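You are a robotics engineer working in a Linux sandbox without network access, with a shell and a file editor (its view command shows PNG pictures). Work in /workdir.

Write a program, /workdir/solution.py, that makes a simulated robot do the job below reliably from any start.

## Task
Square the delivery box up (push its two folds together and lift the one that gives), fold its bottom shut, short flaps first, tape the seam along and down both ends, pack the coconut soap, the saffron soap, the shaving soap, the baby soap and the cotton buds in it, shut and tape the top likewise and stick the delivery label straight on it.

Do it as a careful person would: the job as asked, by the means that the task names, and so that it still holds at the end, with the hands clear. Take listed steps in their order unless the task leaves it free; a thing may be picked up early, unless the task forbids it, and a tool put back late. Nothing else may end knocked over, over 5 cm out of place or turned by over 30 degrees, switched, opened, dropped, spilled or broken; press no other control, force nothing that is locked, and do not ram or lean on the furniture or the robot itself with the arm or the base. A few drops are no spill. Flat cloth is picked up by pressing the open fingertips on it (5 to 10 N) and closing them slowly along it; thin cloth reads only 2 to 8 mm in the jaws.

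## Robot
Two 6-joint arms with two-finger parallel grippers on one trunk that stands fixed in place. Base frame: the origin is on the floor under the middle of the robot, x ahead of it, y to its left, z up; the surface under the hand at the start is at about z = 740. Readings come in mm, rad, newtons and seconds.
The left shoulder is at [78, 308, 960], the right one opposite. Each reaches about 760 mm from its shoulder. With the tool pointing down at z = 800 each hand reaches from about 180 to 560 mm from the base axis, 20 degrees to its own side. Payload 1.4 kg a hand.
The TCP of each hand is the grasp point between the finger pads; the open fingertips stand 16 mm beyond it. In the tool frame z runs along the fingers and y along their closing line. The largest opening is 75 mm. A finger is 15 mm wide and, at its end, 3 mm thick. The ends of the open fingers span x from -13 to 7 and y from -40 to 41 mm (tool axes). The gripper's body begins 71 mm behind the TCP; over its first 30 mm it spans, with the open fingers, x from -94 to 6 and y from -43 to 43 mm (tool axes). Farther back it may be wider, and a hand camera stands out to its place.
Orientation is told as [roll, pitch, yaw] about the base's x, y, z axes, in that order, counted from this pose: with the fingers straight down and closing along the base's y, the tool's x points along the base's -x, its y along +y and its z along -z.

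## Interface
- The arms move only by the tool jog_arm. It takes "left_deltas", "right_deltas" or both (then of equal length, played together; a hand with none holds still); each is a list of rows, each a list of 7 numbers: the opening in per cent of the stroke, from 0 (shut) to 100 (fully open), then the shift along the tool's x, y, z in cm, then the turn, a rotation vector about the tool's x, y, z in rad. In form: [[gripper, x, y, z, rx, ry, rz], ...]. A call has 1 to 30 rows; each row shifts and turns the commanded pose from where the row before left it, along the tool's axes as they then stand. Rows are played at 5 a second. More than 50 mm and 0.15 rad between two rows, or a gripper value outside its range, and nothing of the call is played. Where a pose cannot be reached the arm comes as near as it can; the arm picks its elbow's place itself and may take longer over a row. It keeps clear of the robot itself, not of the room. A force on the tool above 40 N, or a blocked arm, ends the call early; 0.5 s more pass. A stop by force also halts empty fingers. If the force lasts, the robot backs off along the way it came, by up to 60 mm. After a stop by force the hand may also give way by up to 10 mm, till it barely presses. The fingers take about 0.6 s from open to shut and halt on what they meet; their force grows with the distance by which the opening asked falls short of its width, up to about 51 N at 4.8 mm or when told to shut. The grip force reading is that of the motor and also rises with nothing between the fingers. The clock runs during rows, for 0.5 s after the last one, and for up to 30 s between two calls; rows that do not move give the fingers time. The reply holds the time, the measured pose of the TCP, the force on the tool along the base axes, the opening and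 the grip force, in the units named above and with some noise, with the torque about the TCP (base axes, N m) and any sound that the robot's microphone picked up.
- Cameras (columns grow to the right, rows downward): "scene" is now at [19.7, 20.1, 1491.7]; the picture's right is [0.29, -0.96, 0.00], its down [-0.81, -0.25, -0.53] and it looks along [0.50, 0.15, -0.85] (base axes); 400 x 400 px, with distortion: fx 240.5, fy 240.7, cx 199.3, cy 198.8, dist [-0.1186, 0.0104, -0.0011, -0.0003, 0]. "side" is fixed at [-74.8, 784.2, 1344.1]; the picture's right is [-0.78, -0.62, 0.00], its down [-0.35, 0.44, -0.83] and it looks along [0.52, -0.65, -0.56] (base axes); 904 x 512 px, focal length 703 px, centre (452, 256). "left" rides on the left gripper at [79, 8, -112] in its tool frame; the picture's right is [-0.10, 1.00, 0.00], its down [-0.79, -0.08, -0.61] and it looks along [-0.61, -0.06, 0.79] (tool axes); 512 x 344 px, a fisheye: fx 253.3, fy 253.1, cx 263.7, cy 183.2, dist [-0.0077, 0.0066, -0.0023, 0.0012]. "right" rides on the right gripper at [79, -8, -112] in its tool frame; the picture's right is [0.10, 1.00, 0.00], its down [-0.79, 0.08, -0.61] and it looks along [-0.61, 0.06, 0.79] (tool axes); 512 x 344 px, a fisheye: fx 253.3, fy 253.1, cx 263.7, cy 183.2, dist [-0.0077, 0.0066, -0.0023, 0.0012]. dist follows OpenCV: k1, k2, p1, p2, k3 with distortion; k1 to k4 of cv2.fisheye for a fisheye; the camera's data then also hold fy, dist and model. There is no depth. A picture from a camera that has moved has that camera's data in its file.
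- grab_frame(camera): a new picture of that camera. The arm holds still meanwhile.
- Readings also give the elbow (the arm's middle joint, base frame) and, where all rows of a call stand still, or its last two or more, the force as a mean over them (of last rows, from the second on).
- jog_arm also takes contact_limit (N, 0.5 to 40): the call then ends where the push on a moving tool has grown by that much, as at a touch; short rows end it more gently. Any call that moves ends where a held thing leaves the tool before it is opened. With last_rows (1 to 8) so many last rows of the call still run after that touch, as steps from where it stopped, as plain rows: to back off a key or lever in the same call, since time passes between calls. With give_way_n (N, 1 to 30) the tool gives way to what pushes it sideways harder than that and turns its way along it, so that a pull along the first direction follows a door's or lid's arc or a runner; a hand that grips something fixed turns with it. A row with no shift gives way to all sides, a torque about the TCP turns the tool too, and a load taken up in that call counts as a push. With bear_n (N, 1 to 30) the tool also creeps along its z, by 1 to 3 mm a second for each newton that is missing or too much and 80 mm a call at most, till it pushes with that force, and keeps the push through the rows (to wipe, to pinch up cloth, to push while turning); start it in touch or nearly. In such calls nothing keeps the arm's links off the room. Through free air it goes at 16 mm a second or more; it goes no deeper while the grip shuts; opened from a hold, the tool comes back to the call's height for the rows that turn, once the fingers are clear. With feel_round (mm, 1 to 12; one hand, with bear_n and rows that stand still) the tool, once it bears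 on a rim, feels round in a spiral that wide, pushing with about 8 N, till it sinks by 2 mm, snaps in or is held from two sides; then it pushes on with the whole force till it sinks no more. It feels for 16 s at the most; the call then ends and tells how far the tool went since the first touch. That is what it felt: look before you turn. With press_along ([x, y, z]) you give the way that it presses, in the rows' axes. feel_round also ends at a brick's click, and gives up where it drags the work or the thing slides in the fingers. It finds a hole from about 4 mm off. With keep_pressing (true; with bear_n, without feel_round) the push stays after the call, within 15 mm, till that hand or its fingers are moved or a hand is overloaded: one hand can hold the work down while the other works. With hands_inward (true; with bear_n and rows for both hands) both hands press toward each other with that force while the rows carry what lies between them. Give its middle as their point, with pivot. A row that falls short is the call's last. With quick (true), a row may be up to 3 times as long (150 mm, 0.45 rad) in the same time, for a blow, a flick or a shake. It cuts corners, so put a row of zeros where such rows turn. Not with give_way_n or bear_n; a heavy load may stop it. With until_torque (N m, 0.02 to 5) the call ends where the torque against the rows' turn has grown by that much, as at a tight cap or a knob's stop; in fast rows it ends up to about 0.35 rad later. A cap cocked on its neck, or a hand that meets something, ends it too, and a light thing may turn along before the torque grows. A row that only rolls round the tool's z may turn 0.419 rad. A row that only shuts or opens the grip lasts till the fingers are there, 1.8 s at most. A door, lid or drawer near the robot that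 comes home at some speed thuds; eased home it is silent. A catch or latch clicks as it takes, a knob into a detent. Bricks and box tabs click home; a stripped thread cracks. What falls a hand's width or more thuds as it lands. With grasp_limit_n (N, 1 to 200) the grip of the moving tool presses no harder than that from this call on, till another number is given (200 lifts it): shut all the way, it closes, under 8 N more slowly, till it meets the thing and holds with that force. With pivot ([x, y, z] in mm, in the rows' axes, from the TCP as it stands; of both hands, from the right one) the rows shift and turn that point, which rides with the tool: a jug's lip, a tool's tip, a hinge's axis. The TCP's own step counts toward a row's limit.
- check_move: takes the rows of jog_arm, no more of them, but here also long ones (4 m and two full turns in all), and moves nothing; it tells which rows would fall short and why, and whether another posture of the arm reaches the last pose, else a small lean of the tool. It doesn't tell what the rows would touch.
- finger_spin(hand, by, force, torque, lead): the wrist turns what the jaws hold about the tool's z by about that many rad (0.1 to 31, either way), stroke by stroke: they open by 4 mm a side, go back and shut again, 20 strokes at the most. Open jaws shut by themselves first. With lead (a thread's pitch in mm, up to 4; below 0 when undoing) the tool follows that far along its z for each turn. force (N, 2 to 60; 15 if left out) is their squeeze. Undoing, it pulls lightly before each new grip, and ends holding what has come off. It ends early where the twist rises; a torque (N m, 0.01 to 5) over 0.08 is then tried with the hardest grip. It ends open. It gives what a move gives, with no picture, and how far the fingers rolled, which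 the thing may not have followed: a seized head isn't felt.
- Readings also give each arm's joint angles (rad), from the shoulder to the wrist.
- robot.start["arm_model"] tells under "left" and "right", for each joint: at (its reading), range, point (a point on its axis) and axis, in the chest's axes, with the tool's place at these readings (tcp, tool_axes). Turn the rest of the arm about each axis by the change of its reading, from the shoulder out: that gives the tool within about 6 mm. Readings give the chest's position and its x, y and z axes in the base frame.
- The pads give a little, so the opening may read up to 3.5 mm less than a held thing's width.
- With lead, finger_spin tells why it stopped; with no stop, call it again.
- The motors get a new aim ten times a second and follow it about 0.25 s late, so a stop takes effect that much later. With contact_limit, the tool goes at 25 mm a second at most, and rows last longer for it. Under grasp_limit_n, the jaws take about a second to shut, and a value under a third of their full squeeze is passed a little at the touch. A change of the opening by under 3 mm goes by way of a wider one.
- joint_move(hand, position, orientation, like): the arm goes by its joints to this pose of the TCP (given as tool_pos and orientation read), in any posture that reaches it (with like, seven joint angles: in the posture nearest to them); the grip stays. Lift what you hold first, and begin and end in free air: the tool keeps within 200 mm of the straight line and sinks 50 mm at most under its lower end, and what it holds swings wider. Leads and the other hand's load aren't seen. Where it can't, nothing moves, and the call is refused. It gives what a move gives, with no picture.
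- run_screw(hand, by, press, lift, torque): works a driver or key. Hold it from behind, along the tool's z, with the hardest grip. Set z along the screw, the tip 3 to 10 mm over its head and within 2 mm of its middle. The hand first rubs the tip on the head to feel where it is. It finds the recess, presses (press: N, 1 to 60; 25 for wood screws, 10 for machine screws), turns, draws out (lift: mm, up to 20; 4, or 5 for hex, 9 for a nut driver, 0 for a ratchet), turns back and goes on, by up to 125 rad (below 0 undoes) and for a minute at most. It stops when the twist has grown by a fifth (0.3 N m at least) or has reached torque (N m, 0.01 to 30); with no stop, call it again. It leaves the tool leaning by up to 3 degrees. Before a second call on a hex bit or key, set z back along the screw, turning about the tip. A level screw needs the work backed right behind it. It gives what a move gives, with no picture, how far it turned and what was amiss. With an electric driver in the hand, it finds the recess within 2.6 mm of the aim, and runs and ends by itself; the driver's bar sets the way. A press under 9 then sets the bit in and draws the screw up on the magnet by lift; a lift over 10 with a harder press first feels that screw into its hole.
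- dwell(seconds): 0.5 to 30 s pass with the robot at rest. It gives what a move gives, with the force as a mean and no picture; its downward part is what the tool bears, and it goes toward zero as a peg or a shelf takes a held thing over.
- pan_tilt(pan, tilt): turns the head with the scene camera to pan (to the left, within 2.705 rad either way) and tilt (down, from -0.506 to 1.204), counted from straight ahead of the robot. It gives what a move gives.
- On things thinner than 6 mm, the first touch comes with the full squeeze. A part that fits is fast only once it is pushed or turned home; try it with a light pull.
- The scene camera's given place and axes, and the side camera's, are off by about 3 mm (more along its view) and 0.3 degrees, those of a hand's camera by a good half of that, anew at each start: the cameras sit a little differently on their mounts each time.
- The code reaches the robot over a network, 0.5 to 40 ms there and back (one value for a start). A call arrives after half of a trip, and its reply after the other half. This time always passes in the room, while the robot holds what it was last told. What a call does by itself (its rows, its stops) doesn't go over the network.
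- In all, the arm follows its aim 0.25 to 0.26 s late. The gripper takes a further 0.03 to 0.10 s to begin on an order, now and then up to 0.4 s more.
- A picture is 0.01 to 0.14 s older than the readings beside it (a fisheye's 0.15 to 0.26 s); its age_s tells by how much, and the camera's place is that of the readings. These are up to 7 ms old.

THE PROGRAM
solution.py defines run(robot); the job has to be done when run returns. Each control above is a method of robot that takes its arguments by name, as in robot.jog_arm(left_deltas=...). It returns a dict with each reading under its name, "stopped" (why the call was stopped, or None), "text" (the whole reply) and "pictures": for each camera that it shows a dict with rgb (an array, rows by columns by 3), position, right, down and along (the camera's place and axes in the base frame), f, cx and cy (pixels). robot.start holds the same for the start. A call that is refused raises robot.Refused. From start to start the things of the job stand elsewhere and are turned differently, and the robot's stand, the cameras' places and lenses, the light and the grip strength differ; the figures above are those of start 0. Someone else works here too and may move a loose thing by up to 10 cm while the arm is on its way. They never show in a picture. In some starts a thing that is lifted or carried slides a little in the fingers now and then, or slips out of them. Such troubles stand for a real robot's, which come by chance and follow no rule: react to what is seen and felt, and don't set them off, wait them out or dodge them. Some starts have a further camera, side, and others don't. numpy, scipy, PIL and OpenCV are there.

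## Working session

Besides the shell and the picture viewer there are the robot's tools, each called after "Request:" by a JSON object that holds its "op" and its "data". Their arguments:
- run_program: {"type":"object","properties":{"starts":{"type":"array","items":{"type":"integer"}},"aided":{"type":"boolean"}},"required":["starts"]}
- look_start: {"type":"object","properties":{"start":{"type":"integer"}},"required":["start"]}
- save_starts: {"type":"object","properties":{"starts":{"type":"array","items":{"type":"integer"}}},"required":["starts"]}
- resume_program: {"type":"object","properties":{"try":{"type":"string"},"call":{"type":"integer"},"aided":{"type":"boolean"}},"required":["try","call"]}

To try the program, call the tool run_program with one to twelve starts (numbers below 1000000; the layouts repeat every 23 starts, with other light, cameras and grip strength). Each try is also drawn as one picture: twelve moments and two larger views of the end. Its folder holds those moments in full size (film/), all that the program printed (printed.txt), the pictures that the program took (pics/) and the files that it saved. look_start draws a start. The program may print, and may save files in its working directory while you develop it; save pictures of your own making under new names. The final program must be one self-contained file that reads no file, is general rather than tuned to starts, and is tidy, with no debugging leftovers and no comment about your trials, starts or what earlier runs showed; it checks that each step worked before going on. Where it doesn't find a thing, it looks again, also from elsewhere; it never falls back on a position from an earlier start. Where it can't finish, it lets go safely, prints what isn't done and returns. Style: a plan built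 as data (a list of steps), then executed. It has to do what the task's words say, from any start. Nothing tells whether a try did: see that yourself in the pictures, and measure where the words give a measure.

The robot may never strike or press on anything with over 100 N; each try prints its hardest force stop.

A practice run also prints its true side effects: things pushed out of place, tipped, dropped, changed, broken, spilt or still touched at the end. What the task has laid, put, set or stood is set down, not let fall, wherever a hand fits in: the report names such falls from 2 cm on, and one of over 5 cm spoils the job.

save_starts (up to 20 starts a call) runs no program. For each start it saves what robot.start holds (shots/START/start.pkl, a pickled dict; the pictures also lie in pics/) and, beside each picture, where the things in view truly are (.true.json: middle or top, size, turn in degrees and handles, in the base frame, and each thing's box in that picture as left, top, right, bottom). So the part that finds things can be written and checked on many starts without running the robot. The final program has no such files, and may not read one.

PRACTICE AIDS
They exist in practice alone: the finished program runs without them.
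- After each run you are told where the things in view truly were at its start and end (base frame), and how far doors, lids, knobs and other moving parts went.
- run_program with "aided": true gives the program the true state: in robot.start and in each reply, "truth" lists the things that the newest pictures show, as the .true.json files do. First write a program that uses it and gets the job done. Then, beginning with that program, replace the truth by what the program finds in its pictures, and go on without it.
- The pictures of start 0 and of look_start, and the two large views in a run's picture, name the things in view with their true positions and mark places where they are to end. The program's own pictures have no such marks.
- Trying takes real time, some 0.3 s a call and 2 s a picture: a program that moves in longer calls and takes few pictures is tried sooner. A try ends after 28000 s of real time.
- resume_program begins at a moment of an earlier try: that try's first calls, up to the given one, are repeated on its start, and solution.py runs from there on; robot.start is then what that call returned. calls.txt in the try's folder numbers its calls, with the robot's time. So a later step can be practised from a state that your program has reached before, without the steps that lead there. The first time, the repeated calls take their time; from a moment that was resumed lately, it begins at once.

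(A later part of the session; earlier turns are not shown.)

View /workdir/view/a.jpg

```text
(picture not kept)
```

View /workdir/view/b.jpg

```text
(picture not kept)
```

```bash
cd /workdir; cat > solution.py <<'E'
import numpy as np, time, os
def run(robot):
    print(os.getcwd(), [m for m in dir(robot) if not m.startswith('_')])
    print([t['name'] for t in robot.start.get('truth',[])])
    r=robot.jog_arm(right_deltas=[[100,-2,-2,-1,0,0,0]]*8)
    print(r['text']); print(r.keys(), r['pictures'].keys())
    for i in range(3):
        r=robot.jog_arm(right_deltas=[[100,0,0,0,0,0,0]]*2)
        print(r['t'],r['right_tool_pos'],r['right_orientation'],r['right_wrist_force'])
    for i in range(5):
        r=robot.jog_arm(right_deltas=[[100,0,0,0.2,0,0,0]])
        print(r['t'],r['right_tool_pos'],r['right_orientation'],r['right_wrist_force'])
    r=robot.check_move(right_deltas=[[100,-40,0,0,0,0,0]])
    print(r)
    r=robot.grab_frame(camera='right')
    print(r['text'], r.keys())
    for t in r['truth']: print(t)
    r=robot.pan_tilt(pan=-0.1,tilt=1.0)
    print(r['text'], r['pictures'].keys())
    r=robot.grab_frame(camera='scene')
    for t in r['truth']: print(t)
    r=robot.joint_move(hand='right',position=[450,-150,900],orientation=[0,0,0])
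    print(r['text'])
    r=robot.grab_frame(camera='right')
    for t in r['truth']: print(t)
E
```

```text
(no output)
```

Request:
{"op": "run_program", "data": {"starts": [0], "aided": true}}

```text
start 0: the program ran to its end; ended at 10 s after 15 calls; force stops 0; side effects: none; picture: runs/003_start0/film.png
truly, at the start (base frame, mm): delivery box middle [358.0, 175.0, 742.0], turned -89.0 degrees; coconut soap middle [277.0, 392.0, 766.0], turned -56.0 degrees; delivery box inside top [313.0, 174.0, 813.0], turned -89.0 degrees; saffron soap middle [357.0, 453.0, 766.0], turned -81.0 degrees; shaving soap middle [365.0, 361.0, 760.0], turned 25.0 degrees; baby soap middle [513.0, 462.0, 764.0], turned 101.0 degrees; cotton buds middle [598.0, 399.0, 762.0], turned 103.0 degrees; delivery label middle [360.0, -126.0, 815.0], turned -88.0 degrees; delivery box back bottom flap middle [273.0, 34.0, 751.0], turned to 0.0 degrees (shut 90.0, open 0.0); delivery box back wall middle [359.0, 35.0, 751.0], turned to 178.0 degrees (shut 90.0, open 0.0); display hook middle [352.0, 542.0, 751.0], turned -87.0 degrees; delivery box front bottom flap middle [271.0, 174.0, 742.0], turned to 0.0 degrees (shut 90.0, open 0.0); label feeder middle [398.0, -125.0, 777.0], turned -88.0 degrees; delivery box back top flap middle [446.0, 36.0, 751.0], turned to 0.0 degrees (shut 90.0, open 0.0); red price ticket middle [465.0, 535.0, 755.0], turned -87.0 degrees; delivery box left bottom flap middle [275.0, 204.0, 748.0], turned to 0.0 degrees (shut 90.0, open 0.0)
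truly, at the end (base frame, mm): delivery box middle [358.0, 175.0, 742.0], turned -89.0 degrees; coconut soap middle [277.0, 392.0, 766.0], turned -56.0 degrees; delivery box inside top [313.0, 174.0, 813.0], turned -89.0 degrees; saffron soap middle [357.0, 453.0, 766.0], turned -81.0 degrees; shaving soap middle [365.0, 361.0, 760.0], turned 25.0 degrees; baby soap middle [513.0, 462.0, 764.0], turned 101.0 degrees; cotton buds middle [598.0, 399.0, 762.0], turned 103.0 degrees; delivery label middle [360.0, -126.0, 815.0], turned -88.0 degrees; label feeder middle [398.0, -125.0, 777.0], turned -88.0 degrees; red tape gun middle [604.0, -87.0, 769.0], turned -77.0 degrees; delivery box right wall middle [360.0, 5.0, 744.0], turned to 2.0 degrees (shut 90.0, open 0.0); display hook middle [352.0, 542.0, 751.0], turned -87.0 degrees; delivery box back top flap middle [446.0, 36.0, 751.0], turned to 0.0 degrees (shut 90.0, open 0.0); delivery box back wall middle [359.0, 35.0, 751.0], turned to 178.0 degrees (shut 90.0, open 0.0); red price ticket middle [465.0, 535.0, 755.0], turned -87.0 degrees; display hook middle [352.0, 603.0, 751.0], turned -92.0 degrees
truly, parts that move: delivery box back bottom flap turns from 90 (shut) to 0 (open) degrees: 0 at the start, 0 to 0 on the way, 0 at the end; delivery box back wall turns from 90 (shut) to 0 (open) degrees: 178 at the start, 178 to 178 on the way, 178 at the end; delivery box front bottom flap turns from 90 (shut) to 0 (open) degrees: 0 at the start, 0 to 0 on the way, 0 at the end; delivery box back top flap turns from 90 (shut) to 0 (open) degrees: 0 at the start, 0 to 0 on the way, 0 at the end; delivery box left bottom flap turns from 90 (shut) to 0 (open) degrees: 0 at the start, 0 to 0 on the way, 0 at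 the end; delivery box right wall turns from 90 (shut) to 0 (open) degrees: 2 at the start, 2 to 2 on the way, 2 at the end
1.0, 0.0, 0.0], [0.0, 1.0, 0.0], [0.0, 0.0, 1.0]]
head pan, tilt: [-0.098, 1.0]
{'name': 'delivery box', 'centre': [358.0, 175.0, 742.0], 'size': [200.0, 101.0, 4.0], 'yaw': -89.0, 'tilt': 0, 'foot_top_z': [740.0, 743.0]}
{'name': 'coconut soap', 'centre': [277.0, 392.0, 766.0], 'size': [76.0, 30.0, 52.0], 'yaw': -56.0, 'tilt': 0, 'foot_top_z': [740.0, 792.0]}
{'name': 'delivery box inside', 'top': [313.0, 174.0, 813.0], 'size': [188.0, 128.0], 'yaw': -89.0}
{'name': 'saffron soap', 'centre': [357.0, 453.0, 766.0], 'size': [76.0, 30.0, 52.0], 'yaw': -81.0, 'tilt': 0, 'foot_top_z': [740.0, 792.0]}
{'name': 'shaving soap', 'centre': [365.0, 361.0, 760.0], 'size': [56.0, 34.0, 40.0], 'yaw': 25.0, 'tilt': 0, 'foot_top_z': [740.0, 780.0]}
{'name': 'baby soap', 'centre': [513.0, 462.0, 764.0], 'size': [70.0, 28.0, 48.0], 'yaw': 101.0, 'tilt': 0, 'foot_top_z': [740.0, 788.0]}
{'name': 'cotton buds', 'centre': [598.0, 399.0, 762.0], 'size': [80.0, 36.0, 44.0], 'yaw': 103.0, 'tilt': 0, 'foot_top_z': [740.0, 784.0]}
{'name': 'delivery label', 'centre': [360.0, -126.0, 815.0], 'size': [58.0, 90.0, 0.0], 'yaw': -88.0, 'tilt': 0, 'foot_top_z': [814.0, 816.0]}
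{'name': 'label feeder', 'centre': [398.0, -125.0, 777.0], 'size': [120.0, 118.0, 75.0], 'yaw': -88.0, 'tilt': 0, 'foot_top_z': [740.0, 815.0]}
{'name': 'red tape gun', 'centre': [604.0, -87.0, 769.0], 'size': [307.0, 125.0, 58.0], 'yaw': -77.0, 'tilt': 0, 'foot_top_z': [740.0, 798.0], 'handles': [[567.0, 1.0, 769.0]]}
{'name': 'delivery box right wall', 'centre': [360.0, 5.0, 744.0], 'moves': 'turns', 'axis': [-1.0, -0.01, 0.0], 'pivot': [359.0, 75.0, 743.0], 'now': 2.0, 'shut_open': [90.0, 0.0]}
{'name': 'display hook', 'centre': [352.0, 542.0, 751.0], 'size': [22.0, 99.0, 24.0], 'yaw': -87.0, 'tilt': 0, 'foot_top_z': [739.0, 763.0]}
{'name': 'delivery box back top flap', 'centre': [446.0, 36.0, 751.0], 'handles': [[473.0, 36.0, 751.0]], 'moves': 'turns', 'axis': [-0.01, 1.0, 0.0], 'pivot': [410.0, 36.0, 751.0], 'now': 0.0, 'shut_open': [90.0, 0.0]}
{'name': 'delivery box back wall', 'centre': [359.0, 35.0, 751.0], 'moves': 'turns', 'axis': [-1.0, -0.01, 0.0], 'pivot': [361.0, -65.0, 749.0], 'now': 178.0, 'shut_open': [90.0, 0.0]}
{'name': 'red price ticket', 'centre': [465.0, 535.0, 755.0], 'size': [54.0, 16.0, 31.0], 'yaw': -87.0, 'tilt': 0, 'foot_top_z': [740.0, 771.0]}
{'name': 'display hook', 'centre': [352.0, 603.0, 751.0], 'size': [22.0, 99.0, 24.0], 'yaw': -92.0, 'tilt': 0, 'foot_top_z': [739.0, 763.0]}
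```

```bash
cd /workdir; ls -R runs | head -50; cat runs/003_start0/calls.txt | cut -c1-200; grep -v "^{'name" runs/003_start0/printed.txt | cut -c1-600 | grep -v '^left_\|^chest'
```

```text
runs:
003_start0

runs/003_start0:
calls.txt
film
film.png
pics
printed.txt
solution.py

runs/003_start0/film:
00_0s.png
01_0s.png
02_5s.png
03_5s.png
04_5s.png
05_5s.png
06_9s.png
07_9s.png
08_9s.png
09_9s.png
10_10s.png
11_10s.png

runs/003_start0/pics:
000_left.json
000_left.png
000_right.json
000_right.png
000_scene.json
000_scene.png
000_side.json
000_side.png
012_right.json
012_right.png
014_scene.json
014_scene.png
016_right.json
016_right.png
1 1.6 s jog_arm
2 2.5 s jog_arm
3 3.4 s jog_arm
4 4.3 s jog_arm
5 5.0 s jog_arm
6 5.7 s jog_arm
7 6.4 s jog_arm
8 7.2 s jog_arm
9 7.9 s jog_arm
10 7.9 s check_move
11 7.9 s grab_frame
12 9.2 s pan_tilt
13 9.2 s grab_frame
14 10.1 s joint_move
15 10.1 s grab_frame
/workdir/runs/003_start0 ['Refused', 'start']
['delivery box', 'coconut soap', 'delivery box inside', 'saffron soap', 'shaving soap', 'baby soap', 'cotton buds', 'delivery label', 'delivery box back bottom flap', 'delivery box back wall', 'display hook', 'delivery box front bottom flap', 'label feeder', 'delivery box back top flap', 'red price ticket', 'delivery box left bottom flap']
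t: 1.6
right_tool_pos: [352.7, -63.5, 994.1]
right_orientation: [0.002, -0.007, 0.002]
right_wrist_force: [-2.1, -1.1, -0.2]
right_wrist_torque: [0.03, -0.04, -0.02]
right_finger_gap: 75.1
right_finger_force: 0.0
right_joint angles: [0.613, 0.572, 0.0, 1.028, 1.534, 1.573, 0.611]
right_elbow: [192.9, -206.1, 1182.1]
right hand out of reach, approached as far as the arm can: row 5 (row 5: joint 4 at its end (1 is at the shoulder); short by 28.0 mm and 0.0 rad)
right joints allow a turn about the tool's z of: [1.396, -0.175]
head pan, tilt: [0.298, 1.016]
dict_keys(['stopped', 'text', 't', 'left_tool_pos', 'left_orientation', 'left_wrist_force', 'left_wrist_torque', 'left_finger_gap', 'left_finger_force', 'left_joint angles', 'left_elbow', 'right_tool_pos', 'right_orientation', 'right_wrist_force', 'right_wrist_torque', 'right_finger_gap', 'right_finger_force', 'right_joint angles', 'right_elbow', 'right hand out of reach, approached as far as the arm can', "right joints allow a turn about the tool's z of", 'chest position', 'chest axes', 'head pan, tilt', 'truth', 'pictures']) dict_keys([])
2.5 [352.8, -63.5, 994.0] [0.002, -0.007, 0.002] [-1.6, -0.6, -0.4]
3.4 [352.8, -63.5, 994.0] [0.002, -0.007, 0.002] [-1.7, -1.1, -0.7]
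4.3 [352.8, -63.5, 994.0] [0.002, -0.007, 0.002] [-0.8, -0.2, -0.2]
5.0 [352.5, -64.2, 992.7] [0.0, -0.005, 0.002] [0.6, 0.5, 1.3]
5.7 [352.4, -63.6, 992.1] [0.0, -0.005, 0.003] [0.1, -0.5, 0.2]
6.4 [351.7, -62.5, 989.5] [0.0, -0.004, 0.005] [-3.5, -2.8, -2.0]
7.2 [351.8, -63.3, 987.3] [-0.002, -0.002, 0.005] [0.4, -0.1, 0.7]
7.9 [353.3, -63.6, 986.4] [0.0, -0.004, 0.002] [5.1, 4.6, 3.2]
{'stopped': None, 'text': 'right hand would fall short: row 1 (row 1: joint 4 at its end (1 is at the shoulder); short by 381.0 mm and 0.0 rad; no clear posture reaches the last pose from here)', 'right hand would fall short': 'row 1 (row 1: joint 4 at its end (1 is at the shoulder); short by 381.0 mm and 0.0 rad; no clear posture reaches the last pose from here)', 'truth': [{'name': 'delivery box', 'centre': [358.0, 175.0, 742.0], 'size': [200.0, 101.0, 4.0], 'yaw': -89.0, 'tilt': 0, 'foot_top_z': [740.0, 743.0]}, {'name': 'coconut soap', 'centre': [277.0, 392.0, 766.0], 'size': [76.0, 30.0, 
taken dict_keys(['stopped', 'text', 'taken', 'truth', 'pictures'])
t: 9.2
right_tool_pos: [352.5, -63.3, 985.5]
right_orientation: [-0.002, -0.002, 0.003]
right_wrist_force: [-0.1, 0.5, 1.1]
right_wrist_torque: [-0.05, 0.0, -0.01]
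right_finger_gap: 75.1
right_finger_force: 0.2
right_joint angles: [0.614, 0.572, 0.0, 1.063, 1.504, 1.573, 0.611]
right_elbow: [192.9, -206.1, 1182.1]
head pan, tilt: [-0.098, 1.0] dict_keys([])
t: 10.1
right_tool_pos: [451.3, -154.6, 898.3]
right_orientation: [-0.009, 0.003, -0.014]
right_wrist_force: [-8.7, -4.0, -2.4]
right_wrist_torque: [-0.03, -0.05, -0.06]
right_finger_gap: 75.1
right_finger_force: 0.1
right_joint angles: [0.323, 0.792, 0.0, 1.045, 1.309, 1.578, 0.339]
right_elbow: [256.9, -233.9, 1145.1]
head pan, tilt: [-0.098, 1.0]
```

View /workdir/runs/003_start0/film.png

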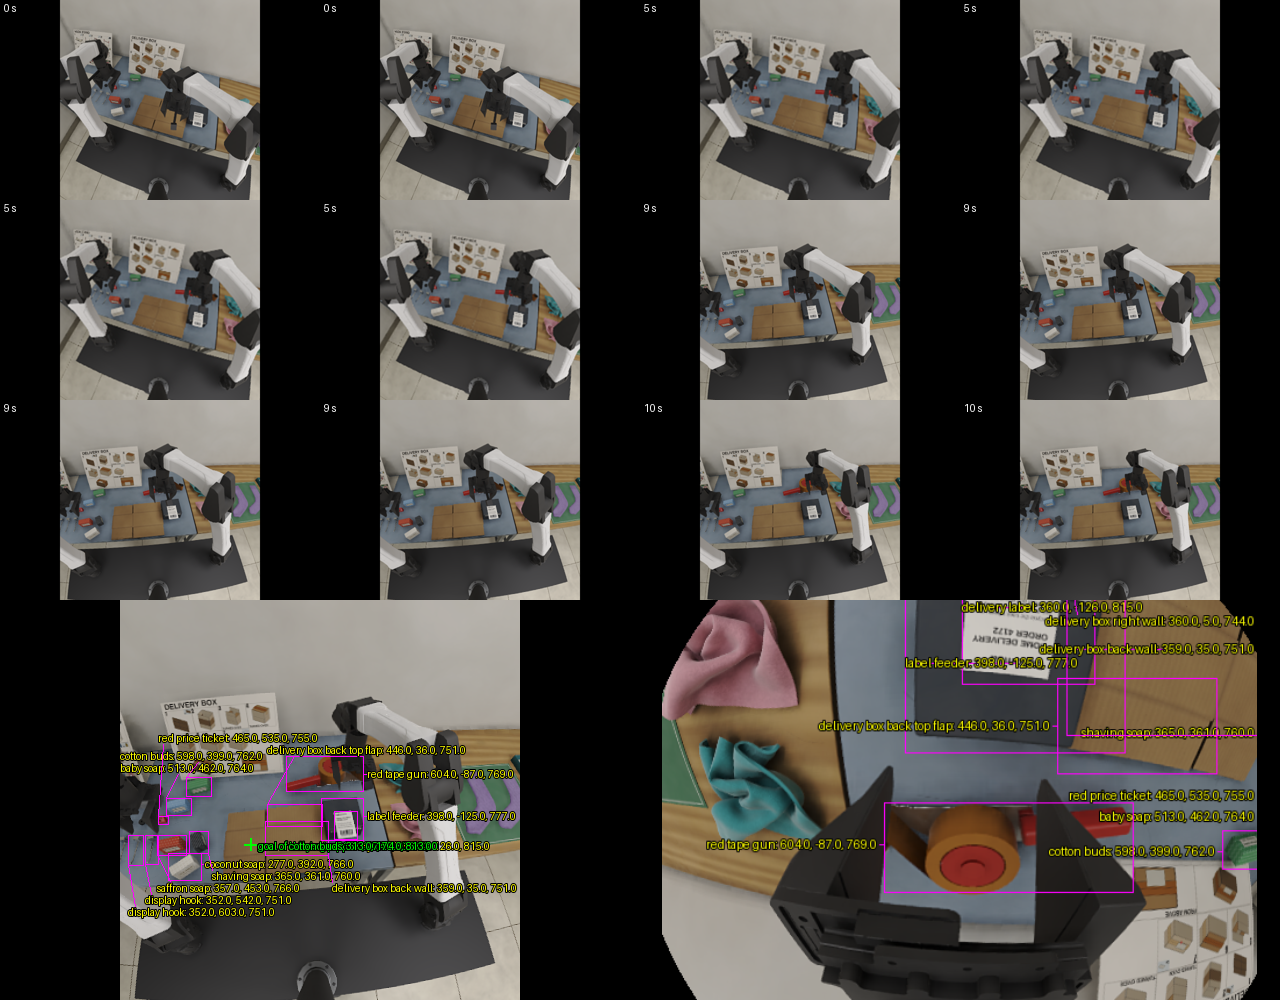

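```bash
cd /workdir; python3 - <<'E'
import pickle,numpy as np
from scipy.spatial.transform import Rotation as Ro
np.set_printoptions(precision=3,suppress=True,linewidth=200)
for s in (0,5):
  st=pickle.load(open(f'shots/{s}/start.pkl','rb'))
  for h in ('left','right'):
    m=st['arm_model'][h]
    P=np.array(m['point']+[m['tcp']]);A=np.array(m['axis']+m['tool_axes']);at=np.array(m['at'])
    q=np.array([0,0,0,np.pi/2,0,np.pi/2,0])
    for j in range(7):
        if j==2: continue
        R=Ro.from_rotvec(A[j]/np.linalg.norm(A[j])*(q[j]-at[j])).as_matrix()
        P[j+1:]=(P[j+1:]-P[j])@R.T+P[j];A[j+1:]=A[j+1:]@R.T
    print(s,h,st['chest position']);print(P.round(1).tolist());print(A.round(3).tolist())
for s in range(23):
  st=pickle.load(open(f'shots/{s}/start.pkl','rb'))
  print(s,st['left_tool_pos'],st['left_orientation'],st['right_tool_pos'],st['right_orientation'],st['head pan, tilt'],st['chest position'],st['pictures']['scene']['f'],st['pictures']['left']['f'])
E
```

```text
0 left [0.1, 0.0, 960.0]
[[60.0, 300.0, -40.9], [80.1, 300.0, -0.0], [80.1, 300.0, -0.0], [80.0, 300.0, 264.0], [325.0, 299.9, 324.0], [399.0, 299.9, 363.5], [434.3, 300.0, 324.0], [565.3, 300.0, 280.0]]
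[[0.0, 0.0, -1.0], [0.0, 1.0, 0.0], [0.0, 0.0, 0.0], [0.0, 1.0, 0.0], [0.0, 1.0, 0.0], [0.0, 0.0, 1.0], [-1.0, 0.0, 0.0], [0.0, -0.0, -1.0], [0.0, 1.0, -0.0], [1.0, -0.0, -0.0]]
0 right [0.1, 0.0, 960.0]
[[60.0, -300.0, -40.9], [80.0, -300.0, 0.0], [80.0, -300.0, 0.0], [80.0, -299.9, 264.0], [325.0, -300.0, 324.0], [399.0, -300.0, 363.6], [434.3, -300.1, 324.0], [565.3, -300.1, 280.0]]
[[0.0, 0.0, 1.0], [0.0, 1.0, 0.0], [0.0, 0.0, 0.0], [0.0, 1.0, 0.0], [0.0, 1.0, 0.0], [0.0, -0.0, -1.0], [1.0, -0.0, 0.0], [0.0, 0.0, -1.0], [0.0, 1.0, 0.0], [1.0, -0.0, 0.0]]
5 left [0.1, 0.2, 960.1]
[[60.0, 300.0, -40.9], [80.0, 300.0, 0.0], [80.0, 300.0, 0.0], [80.0, 300.0, 264.0], [325.0, 299.9, 324.0], [398.9, 299.9, 363.6], [434.3, 300.0, 324.0], [565.2, 300.0, 280.0]]
[[0.0, 0.0, -1.0], [0.0, 1.0, 0.0], [0.0, 0.0, 0.0], [0.0, 1.0, 0.0], [0.0, 1.0, -0.0], [-0.0, 0.0, 1.0], [-1.0, 0.0, -0.0], [0.0, 0.0, -1.0], [0.0, 1.0, 0.0], [1.0, -0.0, 0.0]]
5 right [0.1, 0.2, 960.1]
[[60.0, -300.0, -40.9], [80.0, -299.9, -0.0], [80.0, -299.9, -0.0], [80.0, -300.0, 264.0], [325.0, -300.0, 324.0], [399.0, -299.9, 363.5], [434.3, -300.0, 324.0], [565.3, -300.1, 279.9]]
[[0.0, 0.0, 1.0], [-0.0, 1.0, 0.0], [0.0, 0.0, 0.0], [-0.0, 1.0, -0.0], [-0.0, 1.0, 0.0], [0.0, 0.0, -1.0], [1.0, -0.0, 0.0], [0.0, -0.0, -1.0], [0.0, 1.0, -0.0], [1.0, -0.0, 0.0]]
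0 [320.7, 437.6, 955.0] [0.012, -0.01, 0.004] [271.4, 18.4, 954.7] [0.002, 0.002, 0.005] [0.298, 1.016] [0.1, 0.0, 960.0] 240.5 253.3
1 [289.1, 306.6, 955.1] [0.003, 0.011, 0.0] [271.8, 21.3, 953.8] [0.0, 0.003, 0.003] [0.208, 0.967] [0.0, -0.1, 960.0] 242.5 253.3
2 [328.9, 217.5, 994.2] [-0.007, 0.004, 0.0] [267.5, -50.9, 954.9] [0.003, 0.002, 0.004] [0.133, 1.114] [0.0, 0.2, 960.0] 216.6 253.3
3 [322.0, 326.4, 954.8] [0.004, 0.0, -0.009] [273.2, -3.5, 953.8] [-0.004, 0.0, 0.004] [0.18, 0.979] [0.1, 0.0, 960.1] 223.0 253.3
4 [254.7, 356.1, 1019.8] [0.002, 0.016, -0.005] [272.5, 1.9, 979.2] [0.0, 0.003, 0.004] [0.307, 1.037] [-0.1, 0.1, 960.0] 248.7 253.3
5 [292.7, 383.2, 955.5] [0.005, 0.0, -0.007] [268.4, 50.9, 956.1] [0.001, -0.004, 0.003] [0.192, 1.091] [0.1, 0.2, 960.1] 243.7 253.3
6 [302.7, 254.9, 1028.9] [-0.005, -0.007, 0.0] [264.3, -63.6, 980.0] [-0.014, 0.009, 0.002] [0.152, 0.922] [0.2, -0.0, 960.2] 233.1 253.3
7 [369.4, 220.3, 953.3] [0.007, 0.003, 0.002] [270.6, -37.3, 954.6] [-0.002, 0.0, 0.005] [-0.075, 0.972] [-0.1, -0.0, 960.1] 228.7 253.3
8 [240.8, 487.8, 997.8] [0.018, -0.003, 0.0] [314.4, -113.9, 984.1] [-0.005, 0.0, 0.003] [-0.04, 1.082] [0.0, -0.1, 960.2] 252.8 253.3
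9 [304.1, 249.7, 999.7] [-0.007, 0.004, 0.002] [272.3, -33.9, 954.4] [0.005, -0.007, 0.002] [-0.077, 1.103] [-0.1, -0.0, 960.1] 230.5 253.3
10 [313.5, 237.8, 1008.4] [-0.003, 0.008, 0.0] [272.5, -19.2, 953.7] [-0.005, -0.002, 0.004] [0.049, 1.063] [0.1, 0.0, 960.1] 215.6 253.3
11 [333.1, 286.0, 954.3] [-0.005, 0.004, 0.002] [269.1, -47.8, 996.8] [0.0, 0.0, 0.002] [-0.082, 0.941] [-0.1, 0.0, 959.9] 219.6 253.3
12 [280.3, 317.0, 978.4] [0.005, -0.004, -0.004] [272.1, 8.8, 954.2] [0.003, 0.005, 0.003] [0.187, 1.047] [-0.2, 0.0, 959.9] 224.7 253.3
13 [352.4, 306.5, 954.8] [0.005, -0.002, -0.007] [271.8, -17.5, 981.8] [-0.002, 0.005, 0.003] [0.08, 0.925] [-0.0, -0.1, 960.2] 220.9 253.3
14 [244.8, 597.9, 954.2] [0.012, 0.0, 0.002] [268.8, -41.0, 954.5] [0.0, 0.004, 0.003] [0.003, 0.862] [0.1, 0.1, 960.0] 257.7 253.3
15 [287.9, 269.8, 1021.8] [-0.001, 0.0, -0.002] [272.4, 2.3, 954.7] [0.007, 0.004, 0.003] [0.304, 0.949] [-0.0, 0.1, 960.0] 256.3 253.3
16 [293.8, 266.5, 1025.3] [0.014, -0.002, 0.002] [272.3, -20.6, 954.2] [-0.005, 0.0, 0.004] [0.059, 0.944] [0.1, -0.0, 959.9] 252.7 253.3
17 [308.7, 313.4, 955.5] [-0.005, -0.002, -0.007] [308.9, -370.3, 952.7] [-0.014, 0.004, -0.003] [0.185, 1.136] [-0.3, -0.1, 960.0] 257.7 253.3
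18 [206.0, 619.0, 955.7] [0.012, 0.003, 0.003] [270.6, 14.4, 955.2] [0.008, 0.01, 0.005] [0.244, 1.026] [-0.0, 0.0, 960.0] 228.3 253.3
19 [175.5, 534.6, 985.0] [0.014, -0.005, 0.0] [272.6, 18.1, 954.6] [0.0, -0.004, 0.005] [0.237, 1.012] [-0.0, 0.2, 959.9] 244.8 253.3
20 [224.0, 498.7, 1018.7] [0.017, 0.002, 0.004] [266.0, -59.9, 954.4] [-0.002, 0.002, 0.004] [0.051, 0.902] [-0.0, 0.0, 959.9] 227.8 253.3
21 [202.0, 620.9, 956.8] [0.014, 0.005, 0.002] [312.1, -359.7, 950.0] [-0.012, 0.005, -0.003] [0.134, 1.164] [-0.0, -0.1, 960.0] 218.1 253.3
22 [303.3, 298.1, 1030.9] [0.005, 0.0, 0.0] [267.4, -56.9, 954.3] [-0.004, -0.002, 0.004] [0.19, 0.983] [-0.0, 0.1, 960.1] 253.6 253.3
```

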